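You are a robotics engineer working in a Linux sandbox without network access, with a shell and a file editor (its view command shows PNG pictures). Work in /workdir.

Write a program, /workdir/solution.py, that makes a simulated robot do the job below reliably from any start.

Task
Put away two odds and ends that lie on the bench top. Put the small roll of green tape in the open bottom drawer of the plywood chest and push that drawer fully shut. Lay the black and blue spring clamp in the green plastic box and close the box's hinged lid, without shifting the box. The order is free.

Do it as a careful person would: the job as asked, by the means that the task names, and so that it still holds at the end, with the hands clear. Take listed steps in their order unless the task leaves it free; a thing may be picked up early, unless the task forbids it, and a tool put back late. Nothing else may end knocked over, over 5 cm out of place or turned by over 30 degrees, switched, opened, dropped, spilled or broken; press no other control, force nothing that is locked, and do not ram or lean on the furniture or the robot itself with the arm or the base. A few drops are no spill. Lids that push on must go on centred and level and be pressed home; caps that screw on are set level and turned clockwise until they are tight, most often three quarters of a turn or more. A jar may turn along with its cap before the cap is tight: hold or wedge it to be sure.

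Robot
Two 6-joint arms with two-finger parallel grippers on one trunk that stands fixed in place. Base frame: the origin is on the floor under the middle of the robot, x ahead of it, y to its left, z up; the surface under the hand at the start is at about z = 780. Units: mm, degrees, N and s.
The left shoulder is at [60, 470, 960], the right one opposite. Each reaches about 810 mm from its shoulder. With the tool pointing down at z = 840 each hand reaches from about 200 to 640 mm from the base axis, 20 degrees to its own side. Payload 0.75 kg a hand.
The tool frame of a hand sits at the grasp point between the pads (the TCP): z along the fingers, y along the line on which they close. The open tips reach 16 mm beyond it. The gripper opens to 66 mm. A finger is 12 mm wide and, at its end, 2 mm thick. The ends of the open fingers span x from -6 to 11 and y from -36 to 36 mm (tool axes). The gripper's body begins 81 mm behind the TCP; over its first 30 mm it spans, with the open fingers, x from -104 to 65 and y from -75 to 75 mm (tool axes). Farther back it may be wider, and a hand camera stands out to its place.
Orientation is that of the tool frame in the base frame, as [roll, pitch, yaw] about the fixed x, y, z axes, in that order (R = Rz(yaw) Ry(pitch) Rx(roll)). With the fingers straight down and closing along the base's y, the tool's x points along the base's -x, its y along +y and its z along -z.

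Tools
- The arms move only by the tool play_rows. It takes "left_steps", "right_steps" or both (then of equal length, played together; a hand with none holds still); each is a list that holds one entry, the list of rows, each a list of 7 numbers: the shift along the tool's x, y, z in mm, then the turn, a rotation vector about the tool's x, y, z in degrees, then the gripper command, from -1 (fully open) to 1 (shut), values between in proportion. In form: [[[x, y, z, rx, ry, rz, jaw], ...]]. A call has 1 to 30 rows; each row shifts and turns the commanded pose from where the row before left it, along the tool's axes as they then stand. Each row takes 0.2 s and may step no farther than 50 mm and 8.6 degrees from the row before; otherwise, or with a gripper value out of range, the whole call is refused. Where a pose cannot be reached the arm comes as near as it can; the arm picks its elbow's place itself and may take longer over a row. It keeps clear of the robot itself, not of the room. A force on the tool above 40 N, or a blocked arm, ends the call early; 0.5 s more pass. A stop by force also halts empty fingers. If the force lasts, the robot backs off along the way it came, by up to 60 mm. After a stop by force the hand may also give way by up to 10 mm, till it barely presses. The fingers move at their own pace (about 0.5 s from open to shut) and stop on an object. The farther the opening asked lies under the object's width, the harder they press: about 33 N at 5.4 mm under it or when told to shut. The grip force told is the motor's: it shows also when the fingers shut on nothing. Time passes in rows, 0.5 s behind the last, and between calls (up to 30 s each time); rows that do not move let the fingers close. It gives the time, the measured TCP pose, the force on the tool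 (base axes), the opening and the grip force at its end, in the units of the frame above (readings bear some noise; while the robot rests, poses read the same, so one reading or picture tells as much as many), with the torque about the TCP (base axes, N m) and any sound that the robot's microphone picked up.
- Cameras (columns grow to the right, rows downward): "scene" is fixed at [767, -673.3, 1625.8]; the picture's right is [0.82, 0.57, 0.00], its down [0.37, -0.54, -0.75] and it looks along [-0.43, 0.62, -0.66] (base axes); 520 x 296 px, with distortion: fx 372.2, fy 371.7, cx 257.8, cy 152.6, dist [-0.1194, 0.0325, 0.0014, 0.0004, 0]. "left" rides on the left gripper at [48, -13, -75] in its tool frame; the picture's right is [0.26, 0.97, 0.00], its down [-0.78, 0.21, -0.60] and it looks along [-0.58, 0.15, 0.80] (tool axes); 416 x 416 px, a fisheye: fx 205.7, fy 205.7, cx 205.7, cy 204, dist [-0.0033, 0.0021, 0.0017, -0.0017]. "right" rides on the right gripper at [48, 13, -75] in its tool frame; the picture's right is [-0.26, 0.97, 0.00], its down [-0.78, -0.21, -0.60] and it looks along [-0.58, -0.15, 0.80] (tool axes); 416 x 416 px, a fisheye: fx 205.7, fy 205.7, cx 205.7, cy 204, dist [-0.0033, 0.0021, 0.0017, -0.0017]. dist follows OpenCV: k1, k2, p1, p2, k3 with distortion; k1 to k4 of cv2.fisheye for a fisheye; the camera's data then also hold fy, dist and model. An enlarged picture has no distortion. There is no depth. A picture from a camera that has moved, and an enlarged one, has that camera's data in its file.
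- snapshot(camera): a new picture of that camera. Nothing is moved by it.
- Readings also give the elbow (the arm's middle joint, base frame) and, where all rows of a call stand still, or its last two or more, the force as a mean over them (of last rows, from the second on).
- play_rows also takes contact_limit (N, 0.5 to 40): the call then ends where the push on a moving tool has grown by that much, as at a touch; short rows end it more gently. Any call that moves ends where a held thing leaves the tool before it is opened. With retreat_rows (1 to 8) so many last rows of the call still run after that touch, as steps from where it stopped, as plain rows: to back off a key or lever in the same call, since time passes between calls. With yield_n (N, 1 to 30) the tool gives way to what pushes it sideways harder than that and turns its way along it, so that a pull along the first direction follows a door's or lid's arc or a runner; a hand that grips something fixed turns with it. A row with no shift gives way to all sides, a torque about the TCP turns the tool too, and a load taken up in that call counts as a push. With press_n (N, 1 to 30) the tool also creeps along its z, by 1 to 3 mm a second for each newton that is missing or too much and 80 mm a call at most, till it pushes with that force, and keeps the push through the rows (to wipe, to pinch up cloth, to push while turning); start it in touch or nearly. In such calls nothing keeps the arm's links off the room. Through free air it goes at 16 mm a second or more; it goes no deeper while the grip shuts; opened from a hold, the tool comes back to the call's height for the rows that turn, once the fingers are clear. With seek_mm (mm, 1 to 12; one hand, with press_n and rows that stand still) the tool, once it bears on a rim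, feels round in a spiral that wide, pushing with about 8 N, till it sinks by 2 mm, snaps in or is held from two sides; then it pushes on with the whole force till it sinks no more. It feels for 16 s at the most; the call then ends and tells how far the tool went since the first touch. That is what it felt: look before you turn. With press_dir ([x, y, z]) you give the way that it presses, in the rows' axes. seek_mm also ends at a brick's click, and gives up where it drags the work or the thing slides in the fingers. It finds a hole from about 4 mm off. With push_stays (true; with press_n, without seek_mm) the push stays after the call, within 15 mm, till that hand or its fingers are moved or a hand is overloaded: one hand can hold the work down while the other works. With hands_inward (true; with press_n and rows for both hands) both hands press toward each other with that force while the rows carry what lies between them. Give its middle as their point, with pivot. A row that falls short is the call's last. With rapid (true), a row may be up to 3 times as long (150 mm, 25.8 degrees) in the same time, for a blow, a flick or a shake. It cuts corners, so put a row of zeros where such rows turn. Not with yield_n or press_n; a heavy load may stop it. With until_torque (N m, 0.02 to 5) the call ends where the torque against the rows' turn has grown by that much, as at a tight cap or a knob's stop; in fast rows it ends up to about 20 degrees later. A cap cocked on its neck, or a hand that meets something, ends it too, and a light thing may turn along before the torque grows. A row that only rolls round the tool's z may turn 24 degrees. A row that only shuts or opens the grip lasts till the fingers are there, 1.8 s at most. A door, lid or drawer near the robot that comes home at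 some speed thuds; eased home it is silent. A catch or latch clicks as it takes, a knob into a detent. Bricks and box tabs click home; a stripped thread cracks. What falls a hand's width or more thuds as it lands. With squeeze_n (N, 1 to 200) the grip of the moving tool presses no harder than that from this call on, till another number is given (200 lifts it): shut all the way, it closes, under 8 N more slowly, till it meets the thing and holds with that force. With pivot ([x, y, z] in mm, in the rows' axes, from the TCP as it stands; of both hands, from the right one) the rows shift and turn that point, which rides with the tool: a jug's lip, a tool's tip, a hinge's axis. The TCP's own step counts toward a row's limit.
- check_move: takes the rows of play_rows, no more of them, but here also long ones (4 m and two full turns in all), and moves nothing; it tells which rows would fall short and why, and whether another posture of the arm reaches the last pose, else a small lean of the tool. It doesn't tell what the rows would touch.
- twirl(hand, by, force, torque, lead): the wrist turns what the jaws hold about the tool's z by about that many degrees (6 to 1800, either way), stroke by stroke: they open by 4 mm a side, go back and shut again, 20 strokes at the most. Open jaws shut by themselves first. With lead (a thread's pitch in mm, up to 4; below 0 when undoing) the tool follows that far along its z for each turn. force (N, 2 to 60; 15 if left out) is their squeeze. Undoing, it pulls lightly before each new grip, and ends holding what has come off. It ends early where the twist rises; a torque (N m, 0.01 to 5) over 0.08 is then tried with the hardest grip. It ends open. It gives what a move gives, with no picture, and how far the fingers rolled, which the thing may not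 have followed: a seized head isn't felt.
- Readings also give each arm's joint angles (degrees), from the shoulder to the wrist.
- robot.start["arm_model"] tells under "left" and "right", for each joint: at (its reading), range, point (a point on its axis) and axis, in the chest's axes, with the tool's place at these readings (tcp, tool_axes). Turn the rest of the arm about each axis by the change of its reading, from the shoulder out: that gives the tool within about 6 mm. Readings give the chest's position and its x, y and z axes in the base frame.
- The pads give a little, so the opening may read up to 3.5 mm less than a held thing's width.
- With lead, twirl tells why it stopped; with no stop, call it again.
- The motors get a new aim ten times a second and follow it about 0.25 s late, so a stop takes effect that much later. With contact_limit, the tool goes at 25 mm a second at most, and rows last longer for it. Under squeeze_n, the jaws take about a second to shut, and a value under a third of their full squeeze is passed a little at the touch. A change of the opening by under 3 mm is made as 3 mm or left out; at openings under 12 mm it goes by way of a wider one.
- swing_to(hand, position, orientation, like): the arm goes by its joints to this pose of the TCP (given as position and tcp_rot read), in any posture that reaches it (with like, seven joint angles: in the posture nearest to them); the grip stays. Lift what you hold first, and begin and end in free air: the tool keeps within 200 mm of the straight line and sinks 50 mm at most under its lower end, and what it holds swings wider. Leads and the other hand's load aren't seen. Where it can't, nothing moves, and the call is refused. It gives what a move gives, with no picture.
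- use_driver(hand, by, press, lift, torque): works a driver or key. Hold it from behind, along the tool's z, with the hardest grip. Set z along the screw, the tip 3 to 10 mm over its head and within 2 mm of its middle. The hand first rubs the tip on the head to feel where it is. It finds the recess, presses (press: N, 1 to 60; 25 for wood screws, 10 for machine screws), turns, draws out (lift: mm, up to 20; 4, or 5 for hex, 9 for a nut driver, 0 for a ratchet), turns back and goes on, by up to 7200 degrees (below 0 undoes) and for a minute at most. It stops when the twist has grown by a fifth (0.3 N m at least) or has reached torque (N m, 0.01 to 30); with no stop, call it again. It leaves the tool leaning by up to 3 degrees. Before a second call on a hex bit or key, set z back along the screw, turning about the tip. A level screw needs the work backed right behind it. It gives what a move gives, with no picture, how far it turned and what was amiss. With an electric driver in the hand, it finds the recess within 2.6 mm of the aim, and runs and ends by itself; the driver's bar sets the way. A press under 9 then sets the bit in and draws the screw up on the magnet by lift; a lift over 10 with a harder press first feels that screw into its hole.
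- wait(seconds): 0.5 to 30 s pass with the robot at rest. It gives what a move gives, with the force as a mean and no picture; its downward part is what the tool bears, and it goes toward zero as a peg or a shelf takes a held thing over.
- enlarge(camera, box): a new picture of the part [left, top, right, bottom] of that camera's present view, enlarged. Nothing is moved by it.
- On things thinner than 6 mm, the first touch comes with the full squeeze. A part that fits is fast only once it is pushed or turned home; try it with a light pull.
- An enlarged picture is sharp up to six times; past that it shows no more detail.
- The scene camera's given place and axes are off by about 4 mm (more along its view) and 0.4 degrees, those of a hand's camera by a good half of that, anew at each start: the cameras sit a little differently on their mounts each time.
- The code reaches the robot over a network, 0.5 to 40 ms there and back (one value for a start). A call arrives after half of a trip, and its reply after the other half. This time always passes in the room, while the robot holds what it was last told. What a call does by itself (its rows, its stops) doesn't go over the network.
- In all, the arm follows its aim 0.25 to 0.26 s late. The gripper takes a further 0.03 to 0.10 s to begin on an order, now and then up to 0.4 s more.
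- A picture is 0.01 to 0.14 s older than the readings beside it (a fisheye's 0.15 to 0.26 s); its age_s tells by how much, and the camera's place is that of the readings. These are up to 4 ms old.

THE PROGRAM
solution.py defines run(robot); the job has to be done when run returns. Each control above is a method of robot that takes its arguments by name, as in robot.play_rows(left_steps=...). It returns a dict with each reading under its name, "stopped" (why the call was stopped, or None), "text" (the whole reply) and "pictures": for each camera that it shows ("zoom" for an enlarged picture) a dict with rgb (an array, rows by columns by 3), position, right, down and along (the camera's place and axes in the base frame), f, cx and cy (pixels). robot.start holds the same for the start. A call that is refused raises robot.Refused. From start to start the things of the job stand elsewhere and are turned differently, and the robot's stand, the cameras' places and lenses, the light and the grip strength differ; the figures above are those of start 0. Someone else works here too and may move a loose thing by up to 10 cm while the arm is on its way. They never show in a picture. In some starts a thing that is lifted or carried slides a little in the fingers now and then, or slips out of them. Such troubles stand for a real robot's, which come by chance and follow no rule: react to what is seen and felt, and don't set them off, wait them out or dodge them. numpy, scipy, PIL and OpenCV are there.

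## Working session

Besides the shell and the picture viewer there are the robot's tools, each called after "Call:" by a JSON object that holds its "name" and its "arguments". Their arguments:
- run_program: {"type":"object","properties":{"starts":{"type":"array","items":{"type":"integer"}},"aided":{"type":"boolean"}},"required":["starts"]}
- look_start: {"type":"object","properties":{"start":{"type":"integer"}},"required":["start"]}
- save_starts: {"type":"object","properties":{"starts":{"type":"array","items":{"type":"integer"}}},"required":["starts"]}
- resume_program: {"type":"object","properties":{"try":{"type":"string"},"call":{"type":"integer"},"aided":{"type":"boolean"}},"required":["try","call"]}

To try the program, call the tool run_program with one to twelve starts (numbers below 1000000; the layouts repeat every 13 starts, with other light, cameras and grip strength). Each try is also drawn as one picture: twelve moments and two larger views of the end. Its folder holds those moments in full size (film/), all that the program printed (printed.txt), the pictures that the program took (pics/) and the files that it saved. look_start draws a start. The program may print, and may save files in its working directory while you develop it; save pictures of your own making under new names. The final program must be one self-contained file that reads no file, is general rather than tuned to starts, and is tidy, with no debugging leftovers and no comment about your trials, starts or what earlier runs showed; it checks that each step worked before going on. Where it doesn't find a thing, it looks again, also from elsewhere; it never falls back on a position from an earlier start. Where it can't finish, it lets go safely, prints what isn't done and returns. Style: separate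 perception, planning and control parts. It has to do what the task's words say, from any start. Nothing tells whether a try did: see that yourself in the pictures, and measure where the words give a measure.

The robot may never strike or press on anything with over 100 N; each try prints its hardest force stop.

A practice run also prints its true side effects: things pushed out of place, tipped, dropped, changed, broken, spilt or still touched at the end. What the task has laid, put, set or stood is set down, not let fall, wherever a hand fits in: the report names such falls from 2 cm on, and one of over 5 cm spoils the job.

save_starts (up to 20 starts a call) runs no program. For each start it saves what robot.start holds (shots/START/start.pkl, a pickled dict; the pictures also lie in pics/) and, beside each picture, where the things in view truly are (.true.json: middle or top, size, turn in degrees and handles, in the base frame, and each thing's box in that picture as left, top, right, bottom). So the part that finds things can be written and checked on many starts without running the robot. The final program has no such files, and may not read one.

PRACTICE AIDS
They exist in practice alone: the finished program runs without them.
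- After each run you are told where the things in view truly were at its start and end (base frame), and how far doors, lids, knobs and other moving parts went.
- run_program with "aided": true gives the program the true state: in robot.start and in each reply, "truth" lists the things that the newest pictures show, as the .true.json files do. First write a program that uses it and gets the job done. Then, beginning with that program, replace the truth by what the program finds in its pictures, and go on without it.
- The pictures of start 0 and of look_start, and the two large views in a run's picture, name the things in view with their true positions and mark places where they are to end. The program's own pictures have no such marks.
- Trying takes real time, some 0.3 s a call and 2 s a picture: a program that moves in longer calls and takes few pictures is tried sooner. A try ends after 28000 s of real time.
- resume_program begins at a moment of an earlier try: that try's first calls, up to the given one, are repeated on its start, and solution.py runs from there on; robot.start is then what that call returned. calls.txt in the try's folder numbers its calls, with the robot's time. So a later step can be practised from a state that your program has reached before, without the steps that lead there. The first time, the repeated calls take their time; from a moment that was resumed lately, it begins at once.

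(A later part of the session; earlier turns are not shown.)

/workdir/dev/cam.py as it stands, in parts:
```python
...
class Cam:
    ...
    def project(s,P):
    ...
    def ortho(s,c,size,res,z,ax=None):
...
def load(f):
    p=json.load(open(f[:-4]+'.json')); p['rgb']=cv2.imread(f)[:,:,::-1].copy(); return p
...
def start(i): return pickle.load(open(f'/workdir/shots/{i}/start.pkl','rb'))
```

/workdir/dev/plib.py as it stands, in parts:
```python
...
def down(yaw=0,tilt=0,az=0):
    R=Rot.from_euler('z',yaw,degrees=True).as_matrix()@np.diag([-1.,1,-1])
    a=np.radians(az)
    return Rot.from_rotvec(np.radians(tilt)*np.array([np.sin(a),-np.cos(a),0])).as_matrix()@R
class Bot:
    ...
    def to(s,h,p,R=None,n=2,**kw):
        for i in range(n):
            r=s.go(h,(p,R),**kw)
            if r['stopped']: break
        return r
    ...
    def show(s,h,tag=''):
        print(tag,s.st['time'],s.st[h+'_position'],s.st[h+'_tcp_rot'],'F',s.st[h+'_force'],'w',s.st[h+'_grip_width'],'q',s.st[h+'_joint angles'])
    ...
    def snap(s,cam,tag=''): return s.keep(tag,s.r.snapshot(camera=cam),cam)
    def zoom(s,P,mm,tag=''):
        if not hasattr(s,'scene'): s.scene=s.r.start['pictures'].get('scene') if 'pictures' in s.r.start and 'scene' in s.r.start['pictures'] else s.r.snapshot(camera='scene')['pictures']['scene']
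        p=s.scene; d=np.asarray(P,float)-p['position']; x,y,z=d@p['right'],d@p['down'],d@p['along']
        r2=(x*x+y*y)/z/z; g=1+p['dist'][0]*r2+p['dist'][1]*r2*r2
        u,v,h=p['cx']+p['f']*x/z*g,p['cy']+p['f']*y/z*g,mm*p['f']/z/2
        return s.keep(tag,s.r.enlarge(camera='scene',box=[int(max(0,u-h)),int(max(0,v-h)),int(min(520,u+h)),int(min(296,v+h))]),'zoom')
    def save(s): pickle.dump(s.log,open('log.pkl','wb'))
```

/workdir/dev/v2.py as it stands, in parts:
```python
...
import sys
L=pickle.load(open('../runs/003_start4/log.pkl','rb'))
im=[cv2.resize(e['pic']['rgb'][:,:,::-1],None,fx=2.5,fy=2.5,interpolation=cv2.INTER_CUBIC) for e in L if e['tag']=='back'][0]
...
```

View /workdir/dev/t.png

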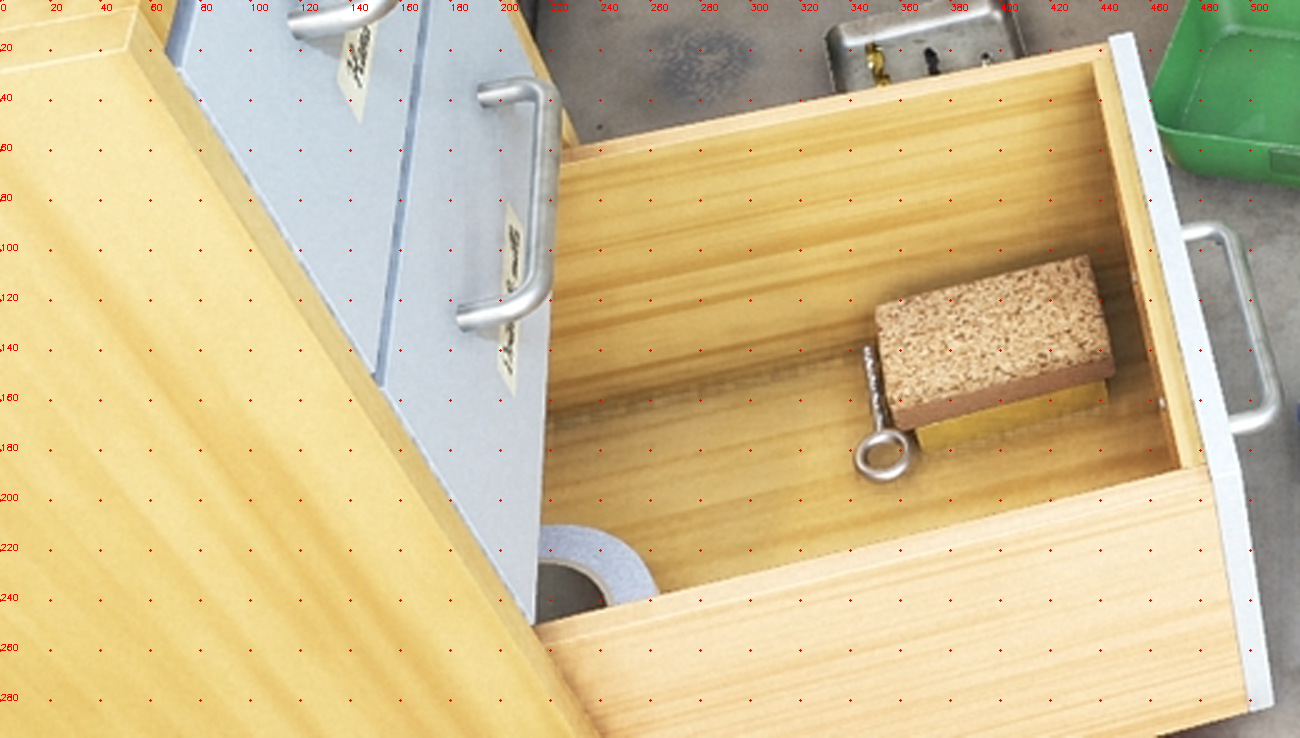

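```bash
cd /workdir/dev; cat > g1.py <<'E'
from cam import *
from scipy.optimize import least_squares
from scipy.spatial.transform import Rotation as Rot
np.set_printoptions(precision=1,suppress=True,linewidth=200)
L=pickle.load(open('../runs/003_start4/log.pkl','rb'))
pic=[e['pic'] for e in L if e['tag']=='back'][0]
tp=load('../runs/002_start4/pics/001_zoom.png')
names=['xf','t','W','zt','zb','zs','wt','xc','z2b','z2t','z3b','z3t','hw','zh2']
x0=np.array([500,12,130,960,800,945,12,760,965,1130,1135,1300,55,1080.])
def obs(v):
    d=dict(zip(names,v)); g=lambda k:d[k]; y=150
    xf,t,W,zt,zb,zs,wt,xc,z2b,z2t,z3b,z3t,hw,zh2=v[:14]
    return [((xf+t,y-W,zt),(1110,38)),((xf,y-W,zt),(1133,34)),((xf+t,y+W,zt),(1212,478)),((xf,y+W,zt),(1240,472)),((xf+t,y+W,zb),(1248,711)),((xf,y+W,zb),(1273,705)),
     ((xf+t,y-116-wt,zs),(1110,44)),((522,y-116,zs),(1093,63)),((522,y+116,zs),(1180,470)),
     ((xc,y+W,z2b),(534,622)),((xc,y+W,z2t),(385,388)),((xc,y+W,z3b),(375,372)),((xc,y+W,z3t),(178,70)),
     ((469,y-hw,915),(1226,228)),((469,y+hw,915),(1277,418)),((xc,y-hw,zh2),(480,95)),((xc,y+hw,zh2),(460,317)),((729,y-hw,zh2),(549,83)),((729,y+hw,zh2),(537,305)),
     ((590+55+1,71+31+2,858),(898,410)),((590-55+1,71+31-2,858),(1113,360)),((590-55-1,71-31-2,858),(1088,256)),((590+55-1,71-31+2,858),(875,307))]
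def cams(v):
    out=[]
    for p in (pic,tp):
        c=Cam(p); c.pos=c.pos+v[14:17]; c.R=c.R@Rot.from_rotvec(v[17:20],degrees=True).as_matrix().T; out.append(c)
    return out
def res(v):
    c,c2=cams(v); O=obs(v)
    r=[(c.project(np.array([o[0] for o in O]))-(np.array([o[1] for o in O])-.75)/2.5).ravel(), c2.project(np.array([299,347,799.]))-[270,153], v[14:17]/4, v[17:20]/.4,[v[7]-v[0]-260]]
    return np.concatenate(r)
s=least_squares(res,np.r_[x0,np.zeros(6)],loss='soft_l1')
print({k:round(float(a),1) for k,a in zip(names,s.x)},s.x[14:]); print(s.fun[:46].reshape(-1,2).T)
c,c2=cams(s.x)
def cam(p):
    c=Cam(p); c.pos=c.pos+s.x[14:17]; c.R=c.R@Rot.from_rotvec(s.x[17:20],degrees=True).as_matrix().T; return c
def grid(im,res,step=20):
    im=im[:,:,::-1].copy(); H,W=im.shape[:2]
    for a in range(-200,201,step):
        cv2.putText(im,str(a),(int(W/2+a/res)-8,10),0,.3,(0,0,255),1); cv2.putText(im,str(a),(0,int(H/2+a/res)+3),0,.3,(0,0,255),1)
        for b in range(-200,201,step): cv2.circle(im,(int(W/2+a/res),int(H/2+b/res)),1,(0,0,255),-1)
    return im
def ax(yaw): a=np.radians(yaw); return np.array([np.cos(a),np.sin(a),0]),np.array([np.sin(a),-np.cos(a),0])
A=grid(cam(load('../runs/002_start4/pics/002_zoom.png')).ortho((398,206),(250,180),.33,800,ax(76)),.33,10)
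B=grid(cam([e['pic'] for e in L if e['tag']=='box'][0]).ortho((373,-91),(250,180),.33,823,ax(153)),.33,10)
C=grid(c2.ortho((299,347),(250,180),.33,799,ax(0)),.33,10)
u=ax(153)[0]; n=np.array([-.45,-.89,0]); w=np.cos(np.radians(75))*n+[0,0,np.sin(np.radians(75))]; P=np.array([341,-154,824])+70*w
D=grid(cam([e['pic'] for e in L if e['tag']=='lid'][0]).ortho(P[:2],(250,180),.33,P[2],(u,-w)),.33,10)
cv2.imwrite('t.png',np.vstack([np.hstack([A,B]),np.hstack([C,D])]))
E
python3 g1.py
```

```text
{'xf': 495.6, 't': 11.0, 'W': 130.1, 'zt': 988.1, 'zb': 799.8, 'zs': 981.9, 'wt': 16.6, 'xc': 755.5, 'z2b': 1003.3, 'z2t': 1145.1, 'z3b': 1153.4, 'z3t': 1286.4, 'hw': 58.2, 'zh2': 1092.1} [ 0.3 -0.8  7.4 -0.5 -0.4 -0.6]
[[-0.8 -1.   0.2  0.   1.5  0.9 -0.5 -4.3 -4.3  0.2 -0.2 -0.3  0.5  0.7  1.1 -0.3 -0.   0.   0.3 -5.1 -1.5  2.4  1.7]
 [ 0.2 -0.   0.2 -0.2 -0.  -0.2  0.1  4.4 -0.8 -0.1  0.1  0.2 -0.3  0.4  0.5  0.4  0.8 -0.3 -1.1 -2.4 -5.8 -1.4 -0.2]]
```

View /workdir/dev/t.png

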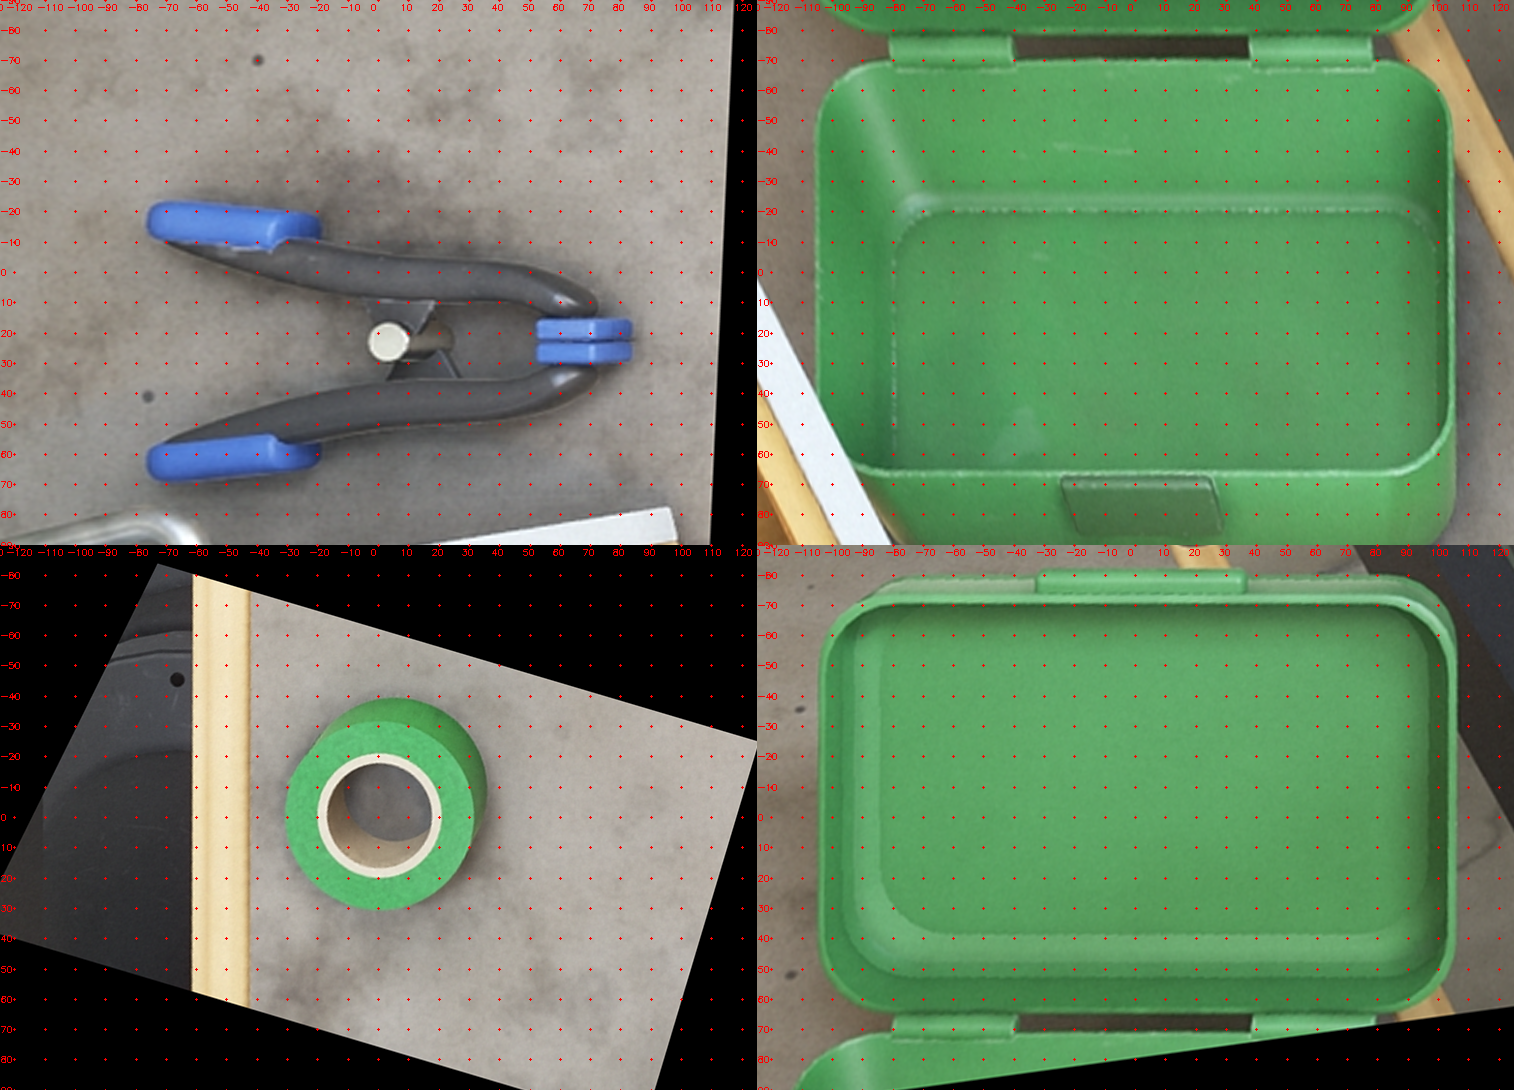

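```bash
cd /workdir/dev
cat > p3.py <<'E'
def run(robot):
    b=Bot(robot)
    T={t['name']:t for t in robot.start['truth']}
    d=T['odds and ends drawer']; yd=(d.get('centre') or d['top'])[1]; xd=d['centre'][0] if 'centre' in d else d['top'][0]+7
    b.to('right',[280,-430,1130],down(),n=1); b.to('left',[280,430,1130],down(),n=1)
    b.zoom((xd-40,yd,900),330,'drawer'); b.zoom((xd+60,yd,1100),500,'chest')
    b.zoom(T['plastic box lid']['pivot'],260,'box'); b.zoom(T['spring clamp']['centre'],150,'clamp'); b.zoom(T['spare insulating tape']['centre'],150,'tape')
    for h,sg in(('left',1),('right',-1)):
        for P,yaw,tilt in [((300,300,1100),0,0),((300,150,1100),0,0),((300,300,1100),0,0),((300,300,1100),60,0),((300,300,1100),120,0),((300,300,1100),-60,0),((300,300,1100),-150,0),((300,300,1100),-80,0),((300,300,1040),0,0),((300,100,1040),0,0),((330,0,1060),0,15),((330,0,1060),-90,15),((420,150,1080),-30,25),((420,150,1080),-120,25),((300,300,1100),0,0)]:
            P=np.array(P)*[1,sg,1]; az=np.degrees(np.arctan2(P[1]-470*sg,P[0]-60))
            b.to(h,P,down(yaw*sg,tilt,az),n=2); b.r.wait(seconds=.5)
            b.snap(h,'hand'); b.show(h,str((P,yaw*sg,tilt)))
        b.to(h,[280,430*sg,1130],down(),n=1)
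    b.save()
E
cat plib.py p3.py > ../solution.py
```

```text
(no output)
```

Call:
{"name": "run_program", "arguments": {"starts": [1,9,11], "aided": true}}

```text
start 1: the program ran to its end; ended at 127 s after 129 calls; force stops 0; side effects: none; picture: runs/004_start1/film.png
truly, at the start (base frame, mm): spare insulating tape middle [314.0, 324.0, 789.0], turned 63.0 degrees; odds and ends drawer middle [659.0, 100.0, 874.0], slid to 260.0 (shut 0.0, open 285.0); spring clamp middle [287.0, 152.0, 792.0], turned 83.0 degrees; green box top [370.0, -125.0, 784.0], turned 68.0 degrees; plastic box lid middle [266.0, -83.0, 890.0], turned to 105.0 degrees (shut 0.0, open 105.0); plastic box middle [370.0, -125.0, 801.0], turned 68.0 degrees
truly, at the end (base frame, mm): spare insulating tape middle [314.0, 324.0, 789.0], turned 63.0 degrees; odds and ends drawer middle [659.0, 100.0, 874.0], slid to 260.0 (shut 0.0, open 285.0); spring clamp middle [287.0, 152.0, 792.0], turned 83.0 degrees; green box top [370.0, -125.0, 784.0], turned 68.0 degrees; plastic box lid middle [266.0, -83.0, 890.0], turned to 105.0 degrees (shut 0.0, open 105.0); lid middle [535.0, -575.0, 990.0], turned -70.0 degrees; water bottle middle [535.0, -575.0, 886.0], turned -70.0 degrees; cut-off axle rod middle [505.0, -400.0, 786.0], turned -87.0 degrees; cut-off bolt middle [549.0, -398.0, 785.0], turned -70.0 degrees; drill stand middle [575.0, 400.0, 800.0], turned -90.0 degrees
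truly, parts that move: odds and ends drawer slides from 0 (shut) to 285 (open) mm: 260 at the start, 260 to 260 on the way, 260 at the end; plastic box lid turns from 0 (shut) to 105 (open) degrees: 105 at the start, 105 to 105 on the way, 105 at the end; left eye shield turns from 0 (shut) to 95 (open) degrees: -0 at the start, -0 to -0 on the way, -0 at the end

(array([ 300,  300, 1100]), 0, 0) 63.6 [298.2, 301.6, 1102.2] [-179.8, 0.2, -179.5] F [7.9, -6.5, 6.3] w 66.0 q [35.2, -12.5, 0.0, 95.5, 0.0, 96.7, 35.7]
(array([ 300, -300, 1100]), 0, 0) 68.4 [300.9, -298.5, 1100.6] [180.0, -0.1, -179.9] F [-9.7, -8.1, -8.9] w 66.0 q [35.4, -11.6, 0.0, 95.0, 0.0, 96.7, 35.3]
(array([ 300, -150, 1100]), 0, 0) 71.7 [301.9, -146.5, 1099.2] [-179.6, 0.4, -180.0] F [6.5, 7.0, 9.1] w 66.0 q [53.5, 9.7, 0.0, 70.0, -0.5, 100.4, 53.3]
(array([ 300, -300, 1100]), 0, 0) 75.2 [300.3, -300.9, 1099.3] [179.9, -0.2, 179.9] F [12.2, 6.7, 7.9] w 66.0 q [35.0, -11.9, 0.0, 95.6, 0.2, 96.5, 35.1]
(array([ 300, -300, 1100]), -60, 0) 79.3 [298.6, -300.4, 1100.3] [179.9, -0.1, 119.9] F [1.5, 2.7, -1.5] w 66.0 q [35.4, -12.3, 0.0, 95.8, 0.1, 96.4, 95.4]
(array([ 300, -300, 1100]), -120, 0) 83.6 [298.4, -301.3, 1100.6] [179.8, 0.1, 59.8] F [-5.2, -5.0, -8.5] w 66.0 q [35.4, -12.3, 0.0, 95.7, -0.2, 96.6, 155.5]
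(array([ 300, -300, 1100]), 60, 0) 86.6 [300.1, -302.3, 1101.9] [-179.9, -0.3, 39.8] F [-6.5, -4.4, -6.0] w 66.0 q [34.8, -12.3, 0.0, 95.5, 0.2, 96.6, 174.9]
(array([ 300, -300, 1100]), 150, 0) 89.1 [301.6, -304.0, 1102.5] [-179.7, -0.4, 39.1] F [-3.5, -1.5, -3.8] w 66.0 q [34.3, -12.3, 0.0, 95.4, 0.4, 96.6, 175.1]
(array([ 300, -300, 1100]), 80, 0) 91.6 [303.0, -305.1, 1102.5] [-179.4, -0.5, 38.6] F [-1.6, -0.1, 0.2] w 66.0 q [33.7, -12.3, 0.0, 95.4, 0.6, 96.5, 175.1]
(array([ 300, -300, 1040]), 0, 0) 98.2 [300.2, -300.0, 1041.5] [179.8, 0.2, -179.8] F [1.4, 2.1, 7.5] w 66.0 q [35.2, -12.3, 0.0, 107.0, 0.0, 85.1, 35.0]
(array([ 300, -100, 1040]), 0, 0) 101.9 [299.6, -98.7, 1037.3] [-179.5, -0.3, -179.8] F [-8.3, -13.0, -6.7] w 66.0 q [57.1, 16.9, 0.0, 71.7, 0.1, 92.0, 56.9]
(array([ 330,    0, 1060]), 0, 15) 105.0 [332.2, 1.5, 1064.5] [166.4, 7.7, 178.7] F [-0.4, -3.1, 2.9] w 66.0 q [60.0, 29.0, 0.0, 48.9, 0.0, 86.6, 60.3]
(array([ 330,    0, 1060]), 90, 15) 109.8 [328.8, 0.8, 1053.0] [-172.9, 12.4, -88.9] F [-8.0, -11.5, -9.5] w 66.0 q [60.2, 29.0, 0.0, 50.8, 0.1, 86.0, -30.1]
(array([ 420, -150, 1080]), 30, 25) 113.9 [421.8, -151.3, 1080.1] [174.2, 24.6, -151.8] F [14.1, 12.2, 5.5] w 66.0 q [41.2, 7.3, 0.0, 80.7, 0.4, 66.8, 11.6]
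(array([ 420, -150, 1080]), 120, 25) 118.7 [418.4, -150.4, 1079.6] [-155.5, 4.5, -58.6] F [2.2, 1.3, -4.4] w 66.0 q [41.8, 7.1, 0.0, 80.9, -0.3, 67.1, -78.5]
(array([ 300, -300, 1100]), 0, 0) 124.7 [298.4, -300.4, 1102.3] [179.7, 0.1, -180.0] F [8.0, 6.8, 5.7] w 66.0 q [35.3, -12.4, 0.0, 95.4, 0.2, 96.7, 35.3]

start 9: the program ran to its end; ended at 125 s after 129 calls; force stops 0; side effects: none; picture: runs/004_start9/film.png
truly, at the start (base frame, mm): spare insulating tape middle [450.0, 294.0, 789.0], turned 97.0 degrees; odds and ends drawer middle [659.0, 100.0, 874.0], slid to 260.0 (shut 0.0, open 285.0); spring clamp middle [342.0, 304.0, 792.0], turned 90.0 degrees; green box top [375.0, -5.0, 784.0], turned 134.0 degrees; plastic box lid middle [294.0, -82.0, 890.0], turned to 105.0 degrees (shut 0.0, open 105.0); lid middle [535.0, -575.0, 990.0], turned -70.0 degrees; water bottle middle [535.0, -575.0, 886.0], turned -70.0 degrees; cut-off axle rod middle [505.0, -400.0, 786.0], turned -87.0 degrees; plastic box middle [375.0, -5.0, 801.0], turned 134.0 degrees
truly, at the end (base frame, mm): spare insulating tape middle [450.0, 294.0, 789.0], turned 97.0 degrees; odds and ends drawer middle [659.0, 100.0, 874.0], slid to 260.0 (shut 0.0, open 285.0); spring clamp middle [342.0, 304.0, 792.0], turned 90.0 degrees; green box top [375.0, -5.0, 784.0], turned 134.0 degrees; plastic box lid middle [294.0, -82.0, 890.0], turned to 105.0 degrees (shut 0.0, open 105.0); lid middle [535.0, -575.0, 990.0], turned -70.0 degrees; water bottle middle [535.0, -575.0, 886.0], turned -70.0 degrees; cut-off axle rod middle [505.0, -400.0, 786.0], turned -87.0 degrees; 5 mm twist drill bit middle [575.0, 430.0, 833.0], turned -145.0 degrees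; cut-off bolt middle [549.0, -398.0, 785.0], turned -70.0 degrees; drill stand middle [575.0, 400.0, 800.0], turned -90.0 degrees
truly, parts that move: odds and ends drawer slides from 0 (shut) to 285 (open) mm: 260 at the start, 260 to 260 on the way, 260 at the end; plastic box lid turns from 0 (shut) to 105 (open) degrees: 105 at the start, 105 to 105 on the way, 105 at the end
([ 300,  300, 1100]), 0, 0) 61.7 [300.4, 300.7, 1100.2] [-179.6, 0.2, -179.7] F [11.2, -7.4, 5.7] w 65.9 q [35.0, -12.2, 0.0, 95.7, 0.3, 96.2, 35.2]
(array([ 300, -300, 1100]), 0, 0) 66.5 [300.8, -299.0, 1099.9] [-179.6, 0.3, 179.9] F [-8.3, -6.5, -6.6] w 65.9 q [35.7, -11.7, 0.0, 95.2, -0.4, 96.5, 35.7]
(array([ 300, -150, 1100]), 0, 0) 69.8 [299.6, -148.4, 1100.8] [179.7, -0.1, 180.0] F [-7.4, -10.4, -7.4] w 65.9 q [53.2, 8.9, 0.0, 70.9, 0.2, 100.1, 53.2]
(array([ 300, -300, 1100]), 0, 0) 73.3 [299.2, -301.4, 1099.8] [-180.0, 0.0, -179.7] F [9.8, 7.5, 7.6] w 65.9 q [35.2, -12.2, 0.0, 95.7, 0.0, 96.5, 34.8]
(array([ 300, -300, 1100]), -60, 0) 77.4 [299.2, -301.9, 1100.4] [179.9, 0.1, 119.9] F [-1.1, -1.4, -4.2] w 65.9 q [35.1, -12.3, 0.0, 95.7, 0.0, 96.5, 95.2]
(array([ 300, -300, 1100]), -120, 0) 81.5 [299.6, -299.6, 1102.6] [179.9, -0.5, 60.0] F [-6.5, -3.1, -3.6] w 65.9 q [35.4, -12.3, 0.0, 95.3, 0.1, 96.4, 155.4]
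(array([ 300, -300, 1100]), 60, 0) 84.6 [301.4, -300.9, 1102.4] [-179.8, -0.7, 40.0] F [-2.7, -1.8, 0.7] w 65.9 q [34.8, -12.2, 0.0, 95.3, 0.2, 96.3, 174.9]
(array([ 300, -300, 1100]), 150, 0) 87.1 [302.7, -301.8, 1101.8] [-179.6, -0.6, 39.2] F [-5.6, -3.4, -3.7] w 65.9 q [34.4, -12.1, 0.0, 95.2, 0.5, 96.2, 175.2]
(array([ 300, -300, 1100]), 80, 0) 89.6 [304.0, -303.5, 1102.0] [-179.4, -0.6, 38.6] F [-2.0, -0.3, -0.1] w 65.9 q [33.8, -12.1, 0.0, 95.2, 0.7, 96.2, 175.2]
(array([ 300, -300, 1040]), 0, 0) 96.1 [299.6, -299.6, 1039.6] [-179.8, 0.1, -179.7] F [0.1, 0.1, 5.0] w 65.9 q [35.6, -12.1, 0.0, 107.1, -0.2, 85.0, 35.3]
(array([ 300, -100, 1040]), 0, 0) 99.8 [300.3, -97.9, 1040.2] [-179.7, 0.2, -179.7] F [-8.7, -15.2, -6.5] w 65.9 q [57.3, 16.8, 0.0, 71.3, -0.3, 92.1, 57.0]
(array([ 330,    0, 1060]), 0, 15) 102.9 [331.3, 3.2, 1060.4] [166.6, 7.5, 178.9] F [3.6, 5.8, 6.9] w 65.9 q [60.2, 29.3, 0.0, 49.0, 0.0, 86.4, 60.3]
(array([ 330,    0, 1060]), 90, 15) 107.8 [330.5, -0.4, 1052.5] [-172.8, 12.0, -88.8] F [-0.9, -4.4, -7.5] w 65.9 q [60.1, 29.3, 0.0, 50.4, -0.1, 86.4, -30.4]
(array([ 420, -150, 1080]), 30, 25) 112.0 [421.2, -151.7, 1079.9] [174.5, 24.5, -151.3] F [14.5, 11.9, 5.3] w 65.9 q [41.3, 7.3, 0.0, 80.7, 0.2, 67.0, 11.3]
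(array([ 420, -150, 1080]), 120, 25) 116.9 [418.4, -150.8, 1080.7] [-155.6, 4.7, -58.7] F [-0.5, -0.3, -4.4] w 65.9 q [41.7, 7.1, 0.0, 80.6, -0.1, 67.4, -78.5]
(array([ 300, -300, 1100]), 0, 0) 122.9 [299.0, -301.7, 1100.6] [179.8, -0.1, 179.8] F [3.1, 3.7, -2.1] w 65.9 q [35.0, -12.2, 0.0, 95.6, 0.3, 96.7, 35.3]

start 11: the program ran to its end; ended at 125 s after 129 calls; force stops 0; side effects: none; picture: runs/004_start11/film.png
truly, at the start (base frame, mm): spare insulating tape middle [329.0, 359.0, 789.0], turned -161.0 degrees; odds and ends drawer top [652.0, 150.0, 806.0], turned -90.0 degrees; odds and ends drawer middle [659.0, 150.0, 874.0], slid to 260.0 (shut 0.0, open 285.0); spring clamp middle [315.0, 183.0, 792.0], turned 134.0 degrees; green box top [379.0, -132.0, 784.0], turned -28.0 degrees; plastic box lid middle [431.0, -33.0, 890.0], turned to 105.0 degrees (shut 0.0, open 105.0); lid middle [535.0, -525.0, 990.0], turned -70.0 degrees; water bottle middle [535.0, -525.0, 886.0], turned -70.0 degrees; cut-off axle rod middle [505.0, -350.0, 786.0], turned -87.0 degrees
truly, at the end (base frame, mm): spare insulating tape middle [329.0, 359.0, 789.0], turned -161.0 degrees; odds and ends drawer top [652.0, 150.0, 806.0], turned -90.0 degrees; odds and ends drawer middle [659.0, 150.0, 874.0], slid to 260.0 (shut 0.0, open 285.0); spring clamp middle [315.0, 183.0, 792.0], turned 134.0 degrees; green box top [379.0, -132.0, 784.0], turned -28.0 degrees; plastic box lid middle [431.0, -33.0, 890.0], turned to 105.0 degrees (shut 0.0, open 105.0); lid middle [535.0, -525.0, 990.0], turned -70.0 degrees; water bottle middle [535.0, -525.0, 886.0], turned -70.0 degrees; cut-off axle rod middle [505.0, -350.0, 786.0], turned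 -87.0 degrees; cut-off bolt middle [549.0, -348.0, 785.0], turned -70.0 degrees; drill stand middle [575.0, 450.0, 800.0], turned -90.0 degrees
truly, parts that move: odds and ends drawer slides from 0 (shut) to 285 (open) mm: 260 at the start, 260 to 260 on the way, 260 at the end; plastic box lid turns from 0 (shut) to 105 (open) degrees: 105 at the start, 105 to 105 on the way, 105 at the end; left eye shield turns from 0 (shut) to 95 (open) degrees: -0 at the start, -0 to -0 on the way, -0 at the end
67.1, -78.2]
(array([ 300,  300, 1100]), 0, 0) 62.0 [299.8, 300.0, 1102.1] [-179.5, 0.2, -179.6] F [9.0, -6.2, 5.6] w 66.0 q [35.1, -12.2, 0.0, 95.3, 0.3, 96.5, 35.6]
(array([ 300, -300, 1100]), 0, 0) 66.8 [300.1, -299.0, 1099.8] [-180.0, 0.0, 180.0] F [-9.4, -8.1, -7.1] w 66.0 q [35.5, -11.8, 0.0, 95.4, 0.0, 96.5, 35.4]
(array([ 300, -150, 1100]), 0, 0) 70.0 [301.7, -147.0, 1099.4] [179.9, 0.1, -180.0] F [1.1, 1.2, 3.7] w 66.0 q [53.2, 9.4, 0.0, 70.4, 0.0, 100.0, 53.1]
(array([ 300, -300, 1100]), 0, 0) 73.5 [299.5, -300.1, 1099.7] [-179.8, -0.3, 179.9] F [10.5, 9.2, 7.0] w 66.0 q [35.4, -11.8, 0.0, 95.4, 0.0, 96.8, 35.5]
(array([ 300, -300, 1100]), -60, 0) 77.5 [299.8, -300.2, 1099.6] [179.9, 0.1, 119.7] F [7.9, 3.8, 2.4] w 66.0 q [35.4, -12.1, 0.0, 95.7, 0.0, 96.3, 95.6]
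(array([ 300, -300, 1100]), -120, 0) 81.6 [299.4, -300.2, 1099.9] [-179.9, -0.1, 59.8] F [1.2, 0.3, -3.0] w 66.0 q [35.3, -12.2, 0.0, 95.7, 0.1, 96.4, 155.4]
(array([ 300, -300, 1100]), 60, 0) 84.6 [300.6, -301.9, 1100.3] [-179.8, -0.1, 39.7] F [2.9, 4.2, -0.1] w 66.0 q [34.8, -12.2, 0.0, 95.7, 0.2, 96.4, 175.1]
(array([ 300, -300, 1100]), 150, 0) 87.1 [301.5, -303.4, 1100.5] [-179.5, -0.2, 39.0] F [3.8, 3.2, 2.0] w 66.0 q [34.2, -12.2, 0.0, 95.7, 0.5, 96.4, 175.2]
(array([ 300, -300, 1100]), 80, 0) 89.5 [302.6, -305.1, 1100.5] [-179.5, -0.2, 38.5] F [2.9, 2.7, 1.9] w 66.0 q [33.8, -12.3, 0.0, 95.7, 0.6, 96.4, 175.4]
(array([ 300, -300, 1040]), 0, 0) 96.0 [299.0, -299.3, 1041.2] [179.9, 0.2, -179.6] F [4.3, 3.1, 6.7] w 66.0 q [35.5, -12.3, 0.0, 107.1, 0.0, 85.1, 35.0]
(array([ 300, -100, 1040]), 0, 0) 99.6 [300.4, -99.2, 1039.7] [-179.7, 0.2, -179.9] F [-10.0, -15.8, -8.2] w 66.0 q [57.2, 16.6, 0.0, 71.8, -0.3, 91.9, 57.1]
(array([ 330,    0, 1060]), 0, 15) 102.7 [330.7, 1.8, 1060.5] [166.4, 7.3, 179.0] F [-12.1, -21.9, -9.2] w 66.0 q [60.0, 28.8, 0.0, 49.9, 0.4, 86.0, 60.1]
(array([ 330,    0, 1060]), 90, 15) 107.7 [330.3, 1.9, 1052.1] [-172.4, 12.4, -89.2] F [8.4, 15.4, 8.4] w 66.0 q [60.3, 29.3, 0.0, 50.5, -0.4, 85.7, -29.8]
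(array([ 420, -150, 1080]), 30, 25) 111.8 [420.9, -151.3, 1080.0] [174.3, 24.4, -151.5] F [15.1, 12.3, 7.0] w 66.0 q [41.3, 7.4, 0.0, 80.5, 0.4, 67.2, 11.4]
(array([ 420, -150, 1080]), 120, 25) 116.6 [421.0, -150.6, 1081.1] [-155.1, 4.7, -59.0] F [9.2, 7.3, 3.5] w 66.0 q [41.7, 7.2, 0.0, 80.6, -0.4, 66.8, -78.3]
(array([ 300, -300, 1100]), 0, 0) 122.5 [298.6, -300.0, 1100.9] [179.7, -0.1, 179.9] F [9.5, 6.8, 4.8] w 66.0 q [35.2, -12.2, 0.0, 95.5, 0.4, 96.6, 35.3]
```

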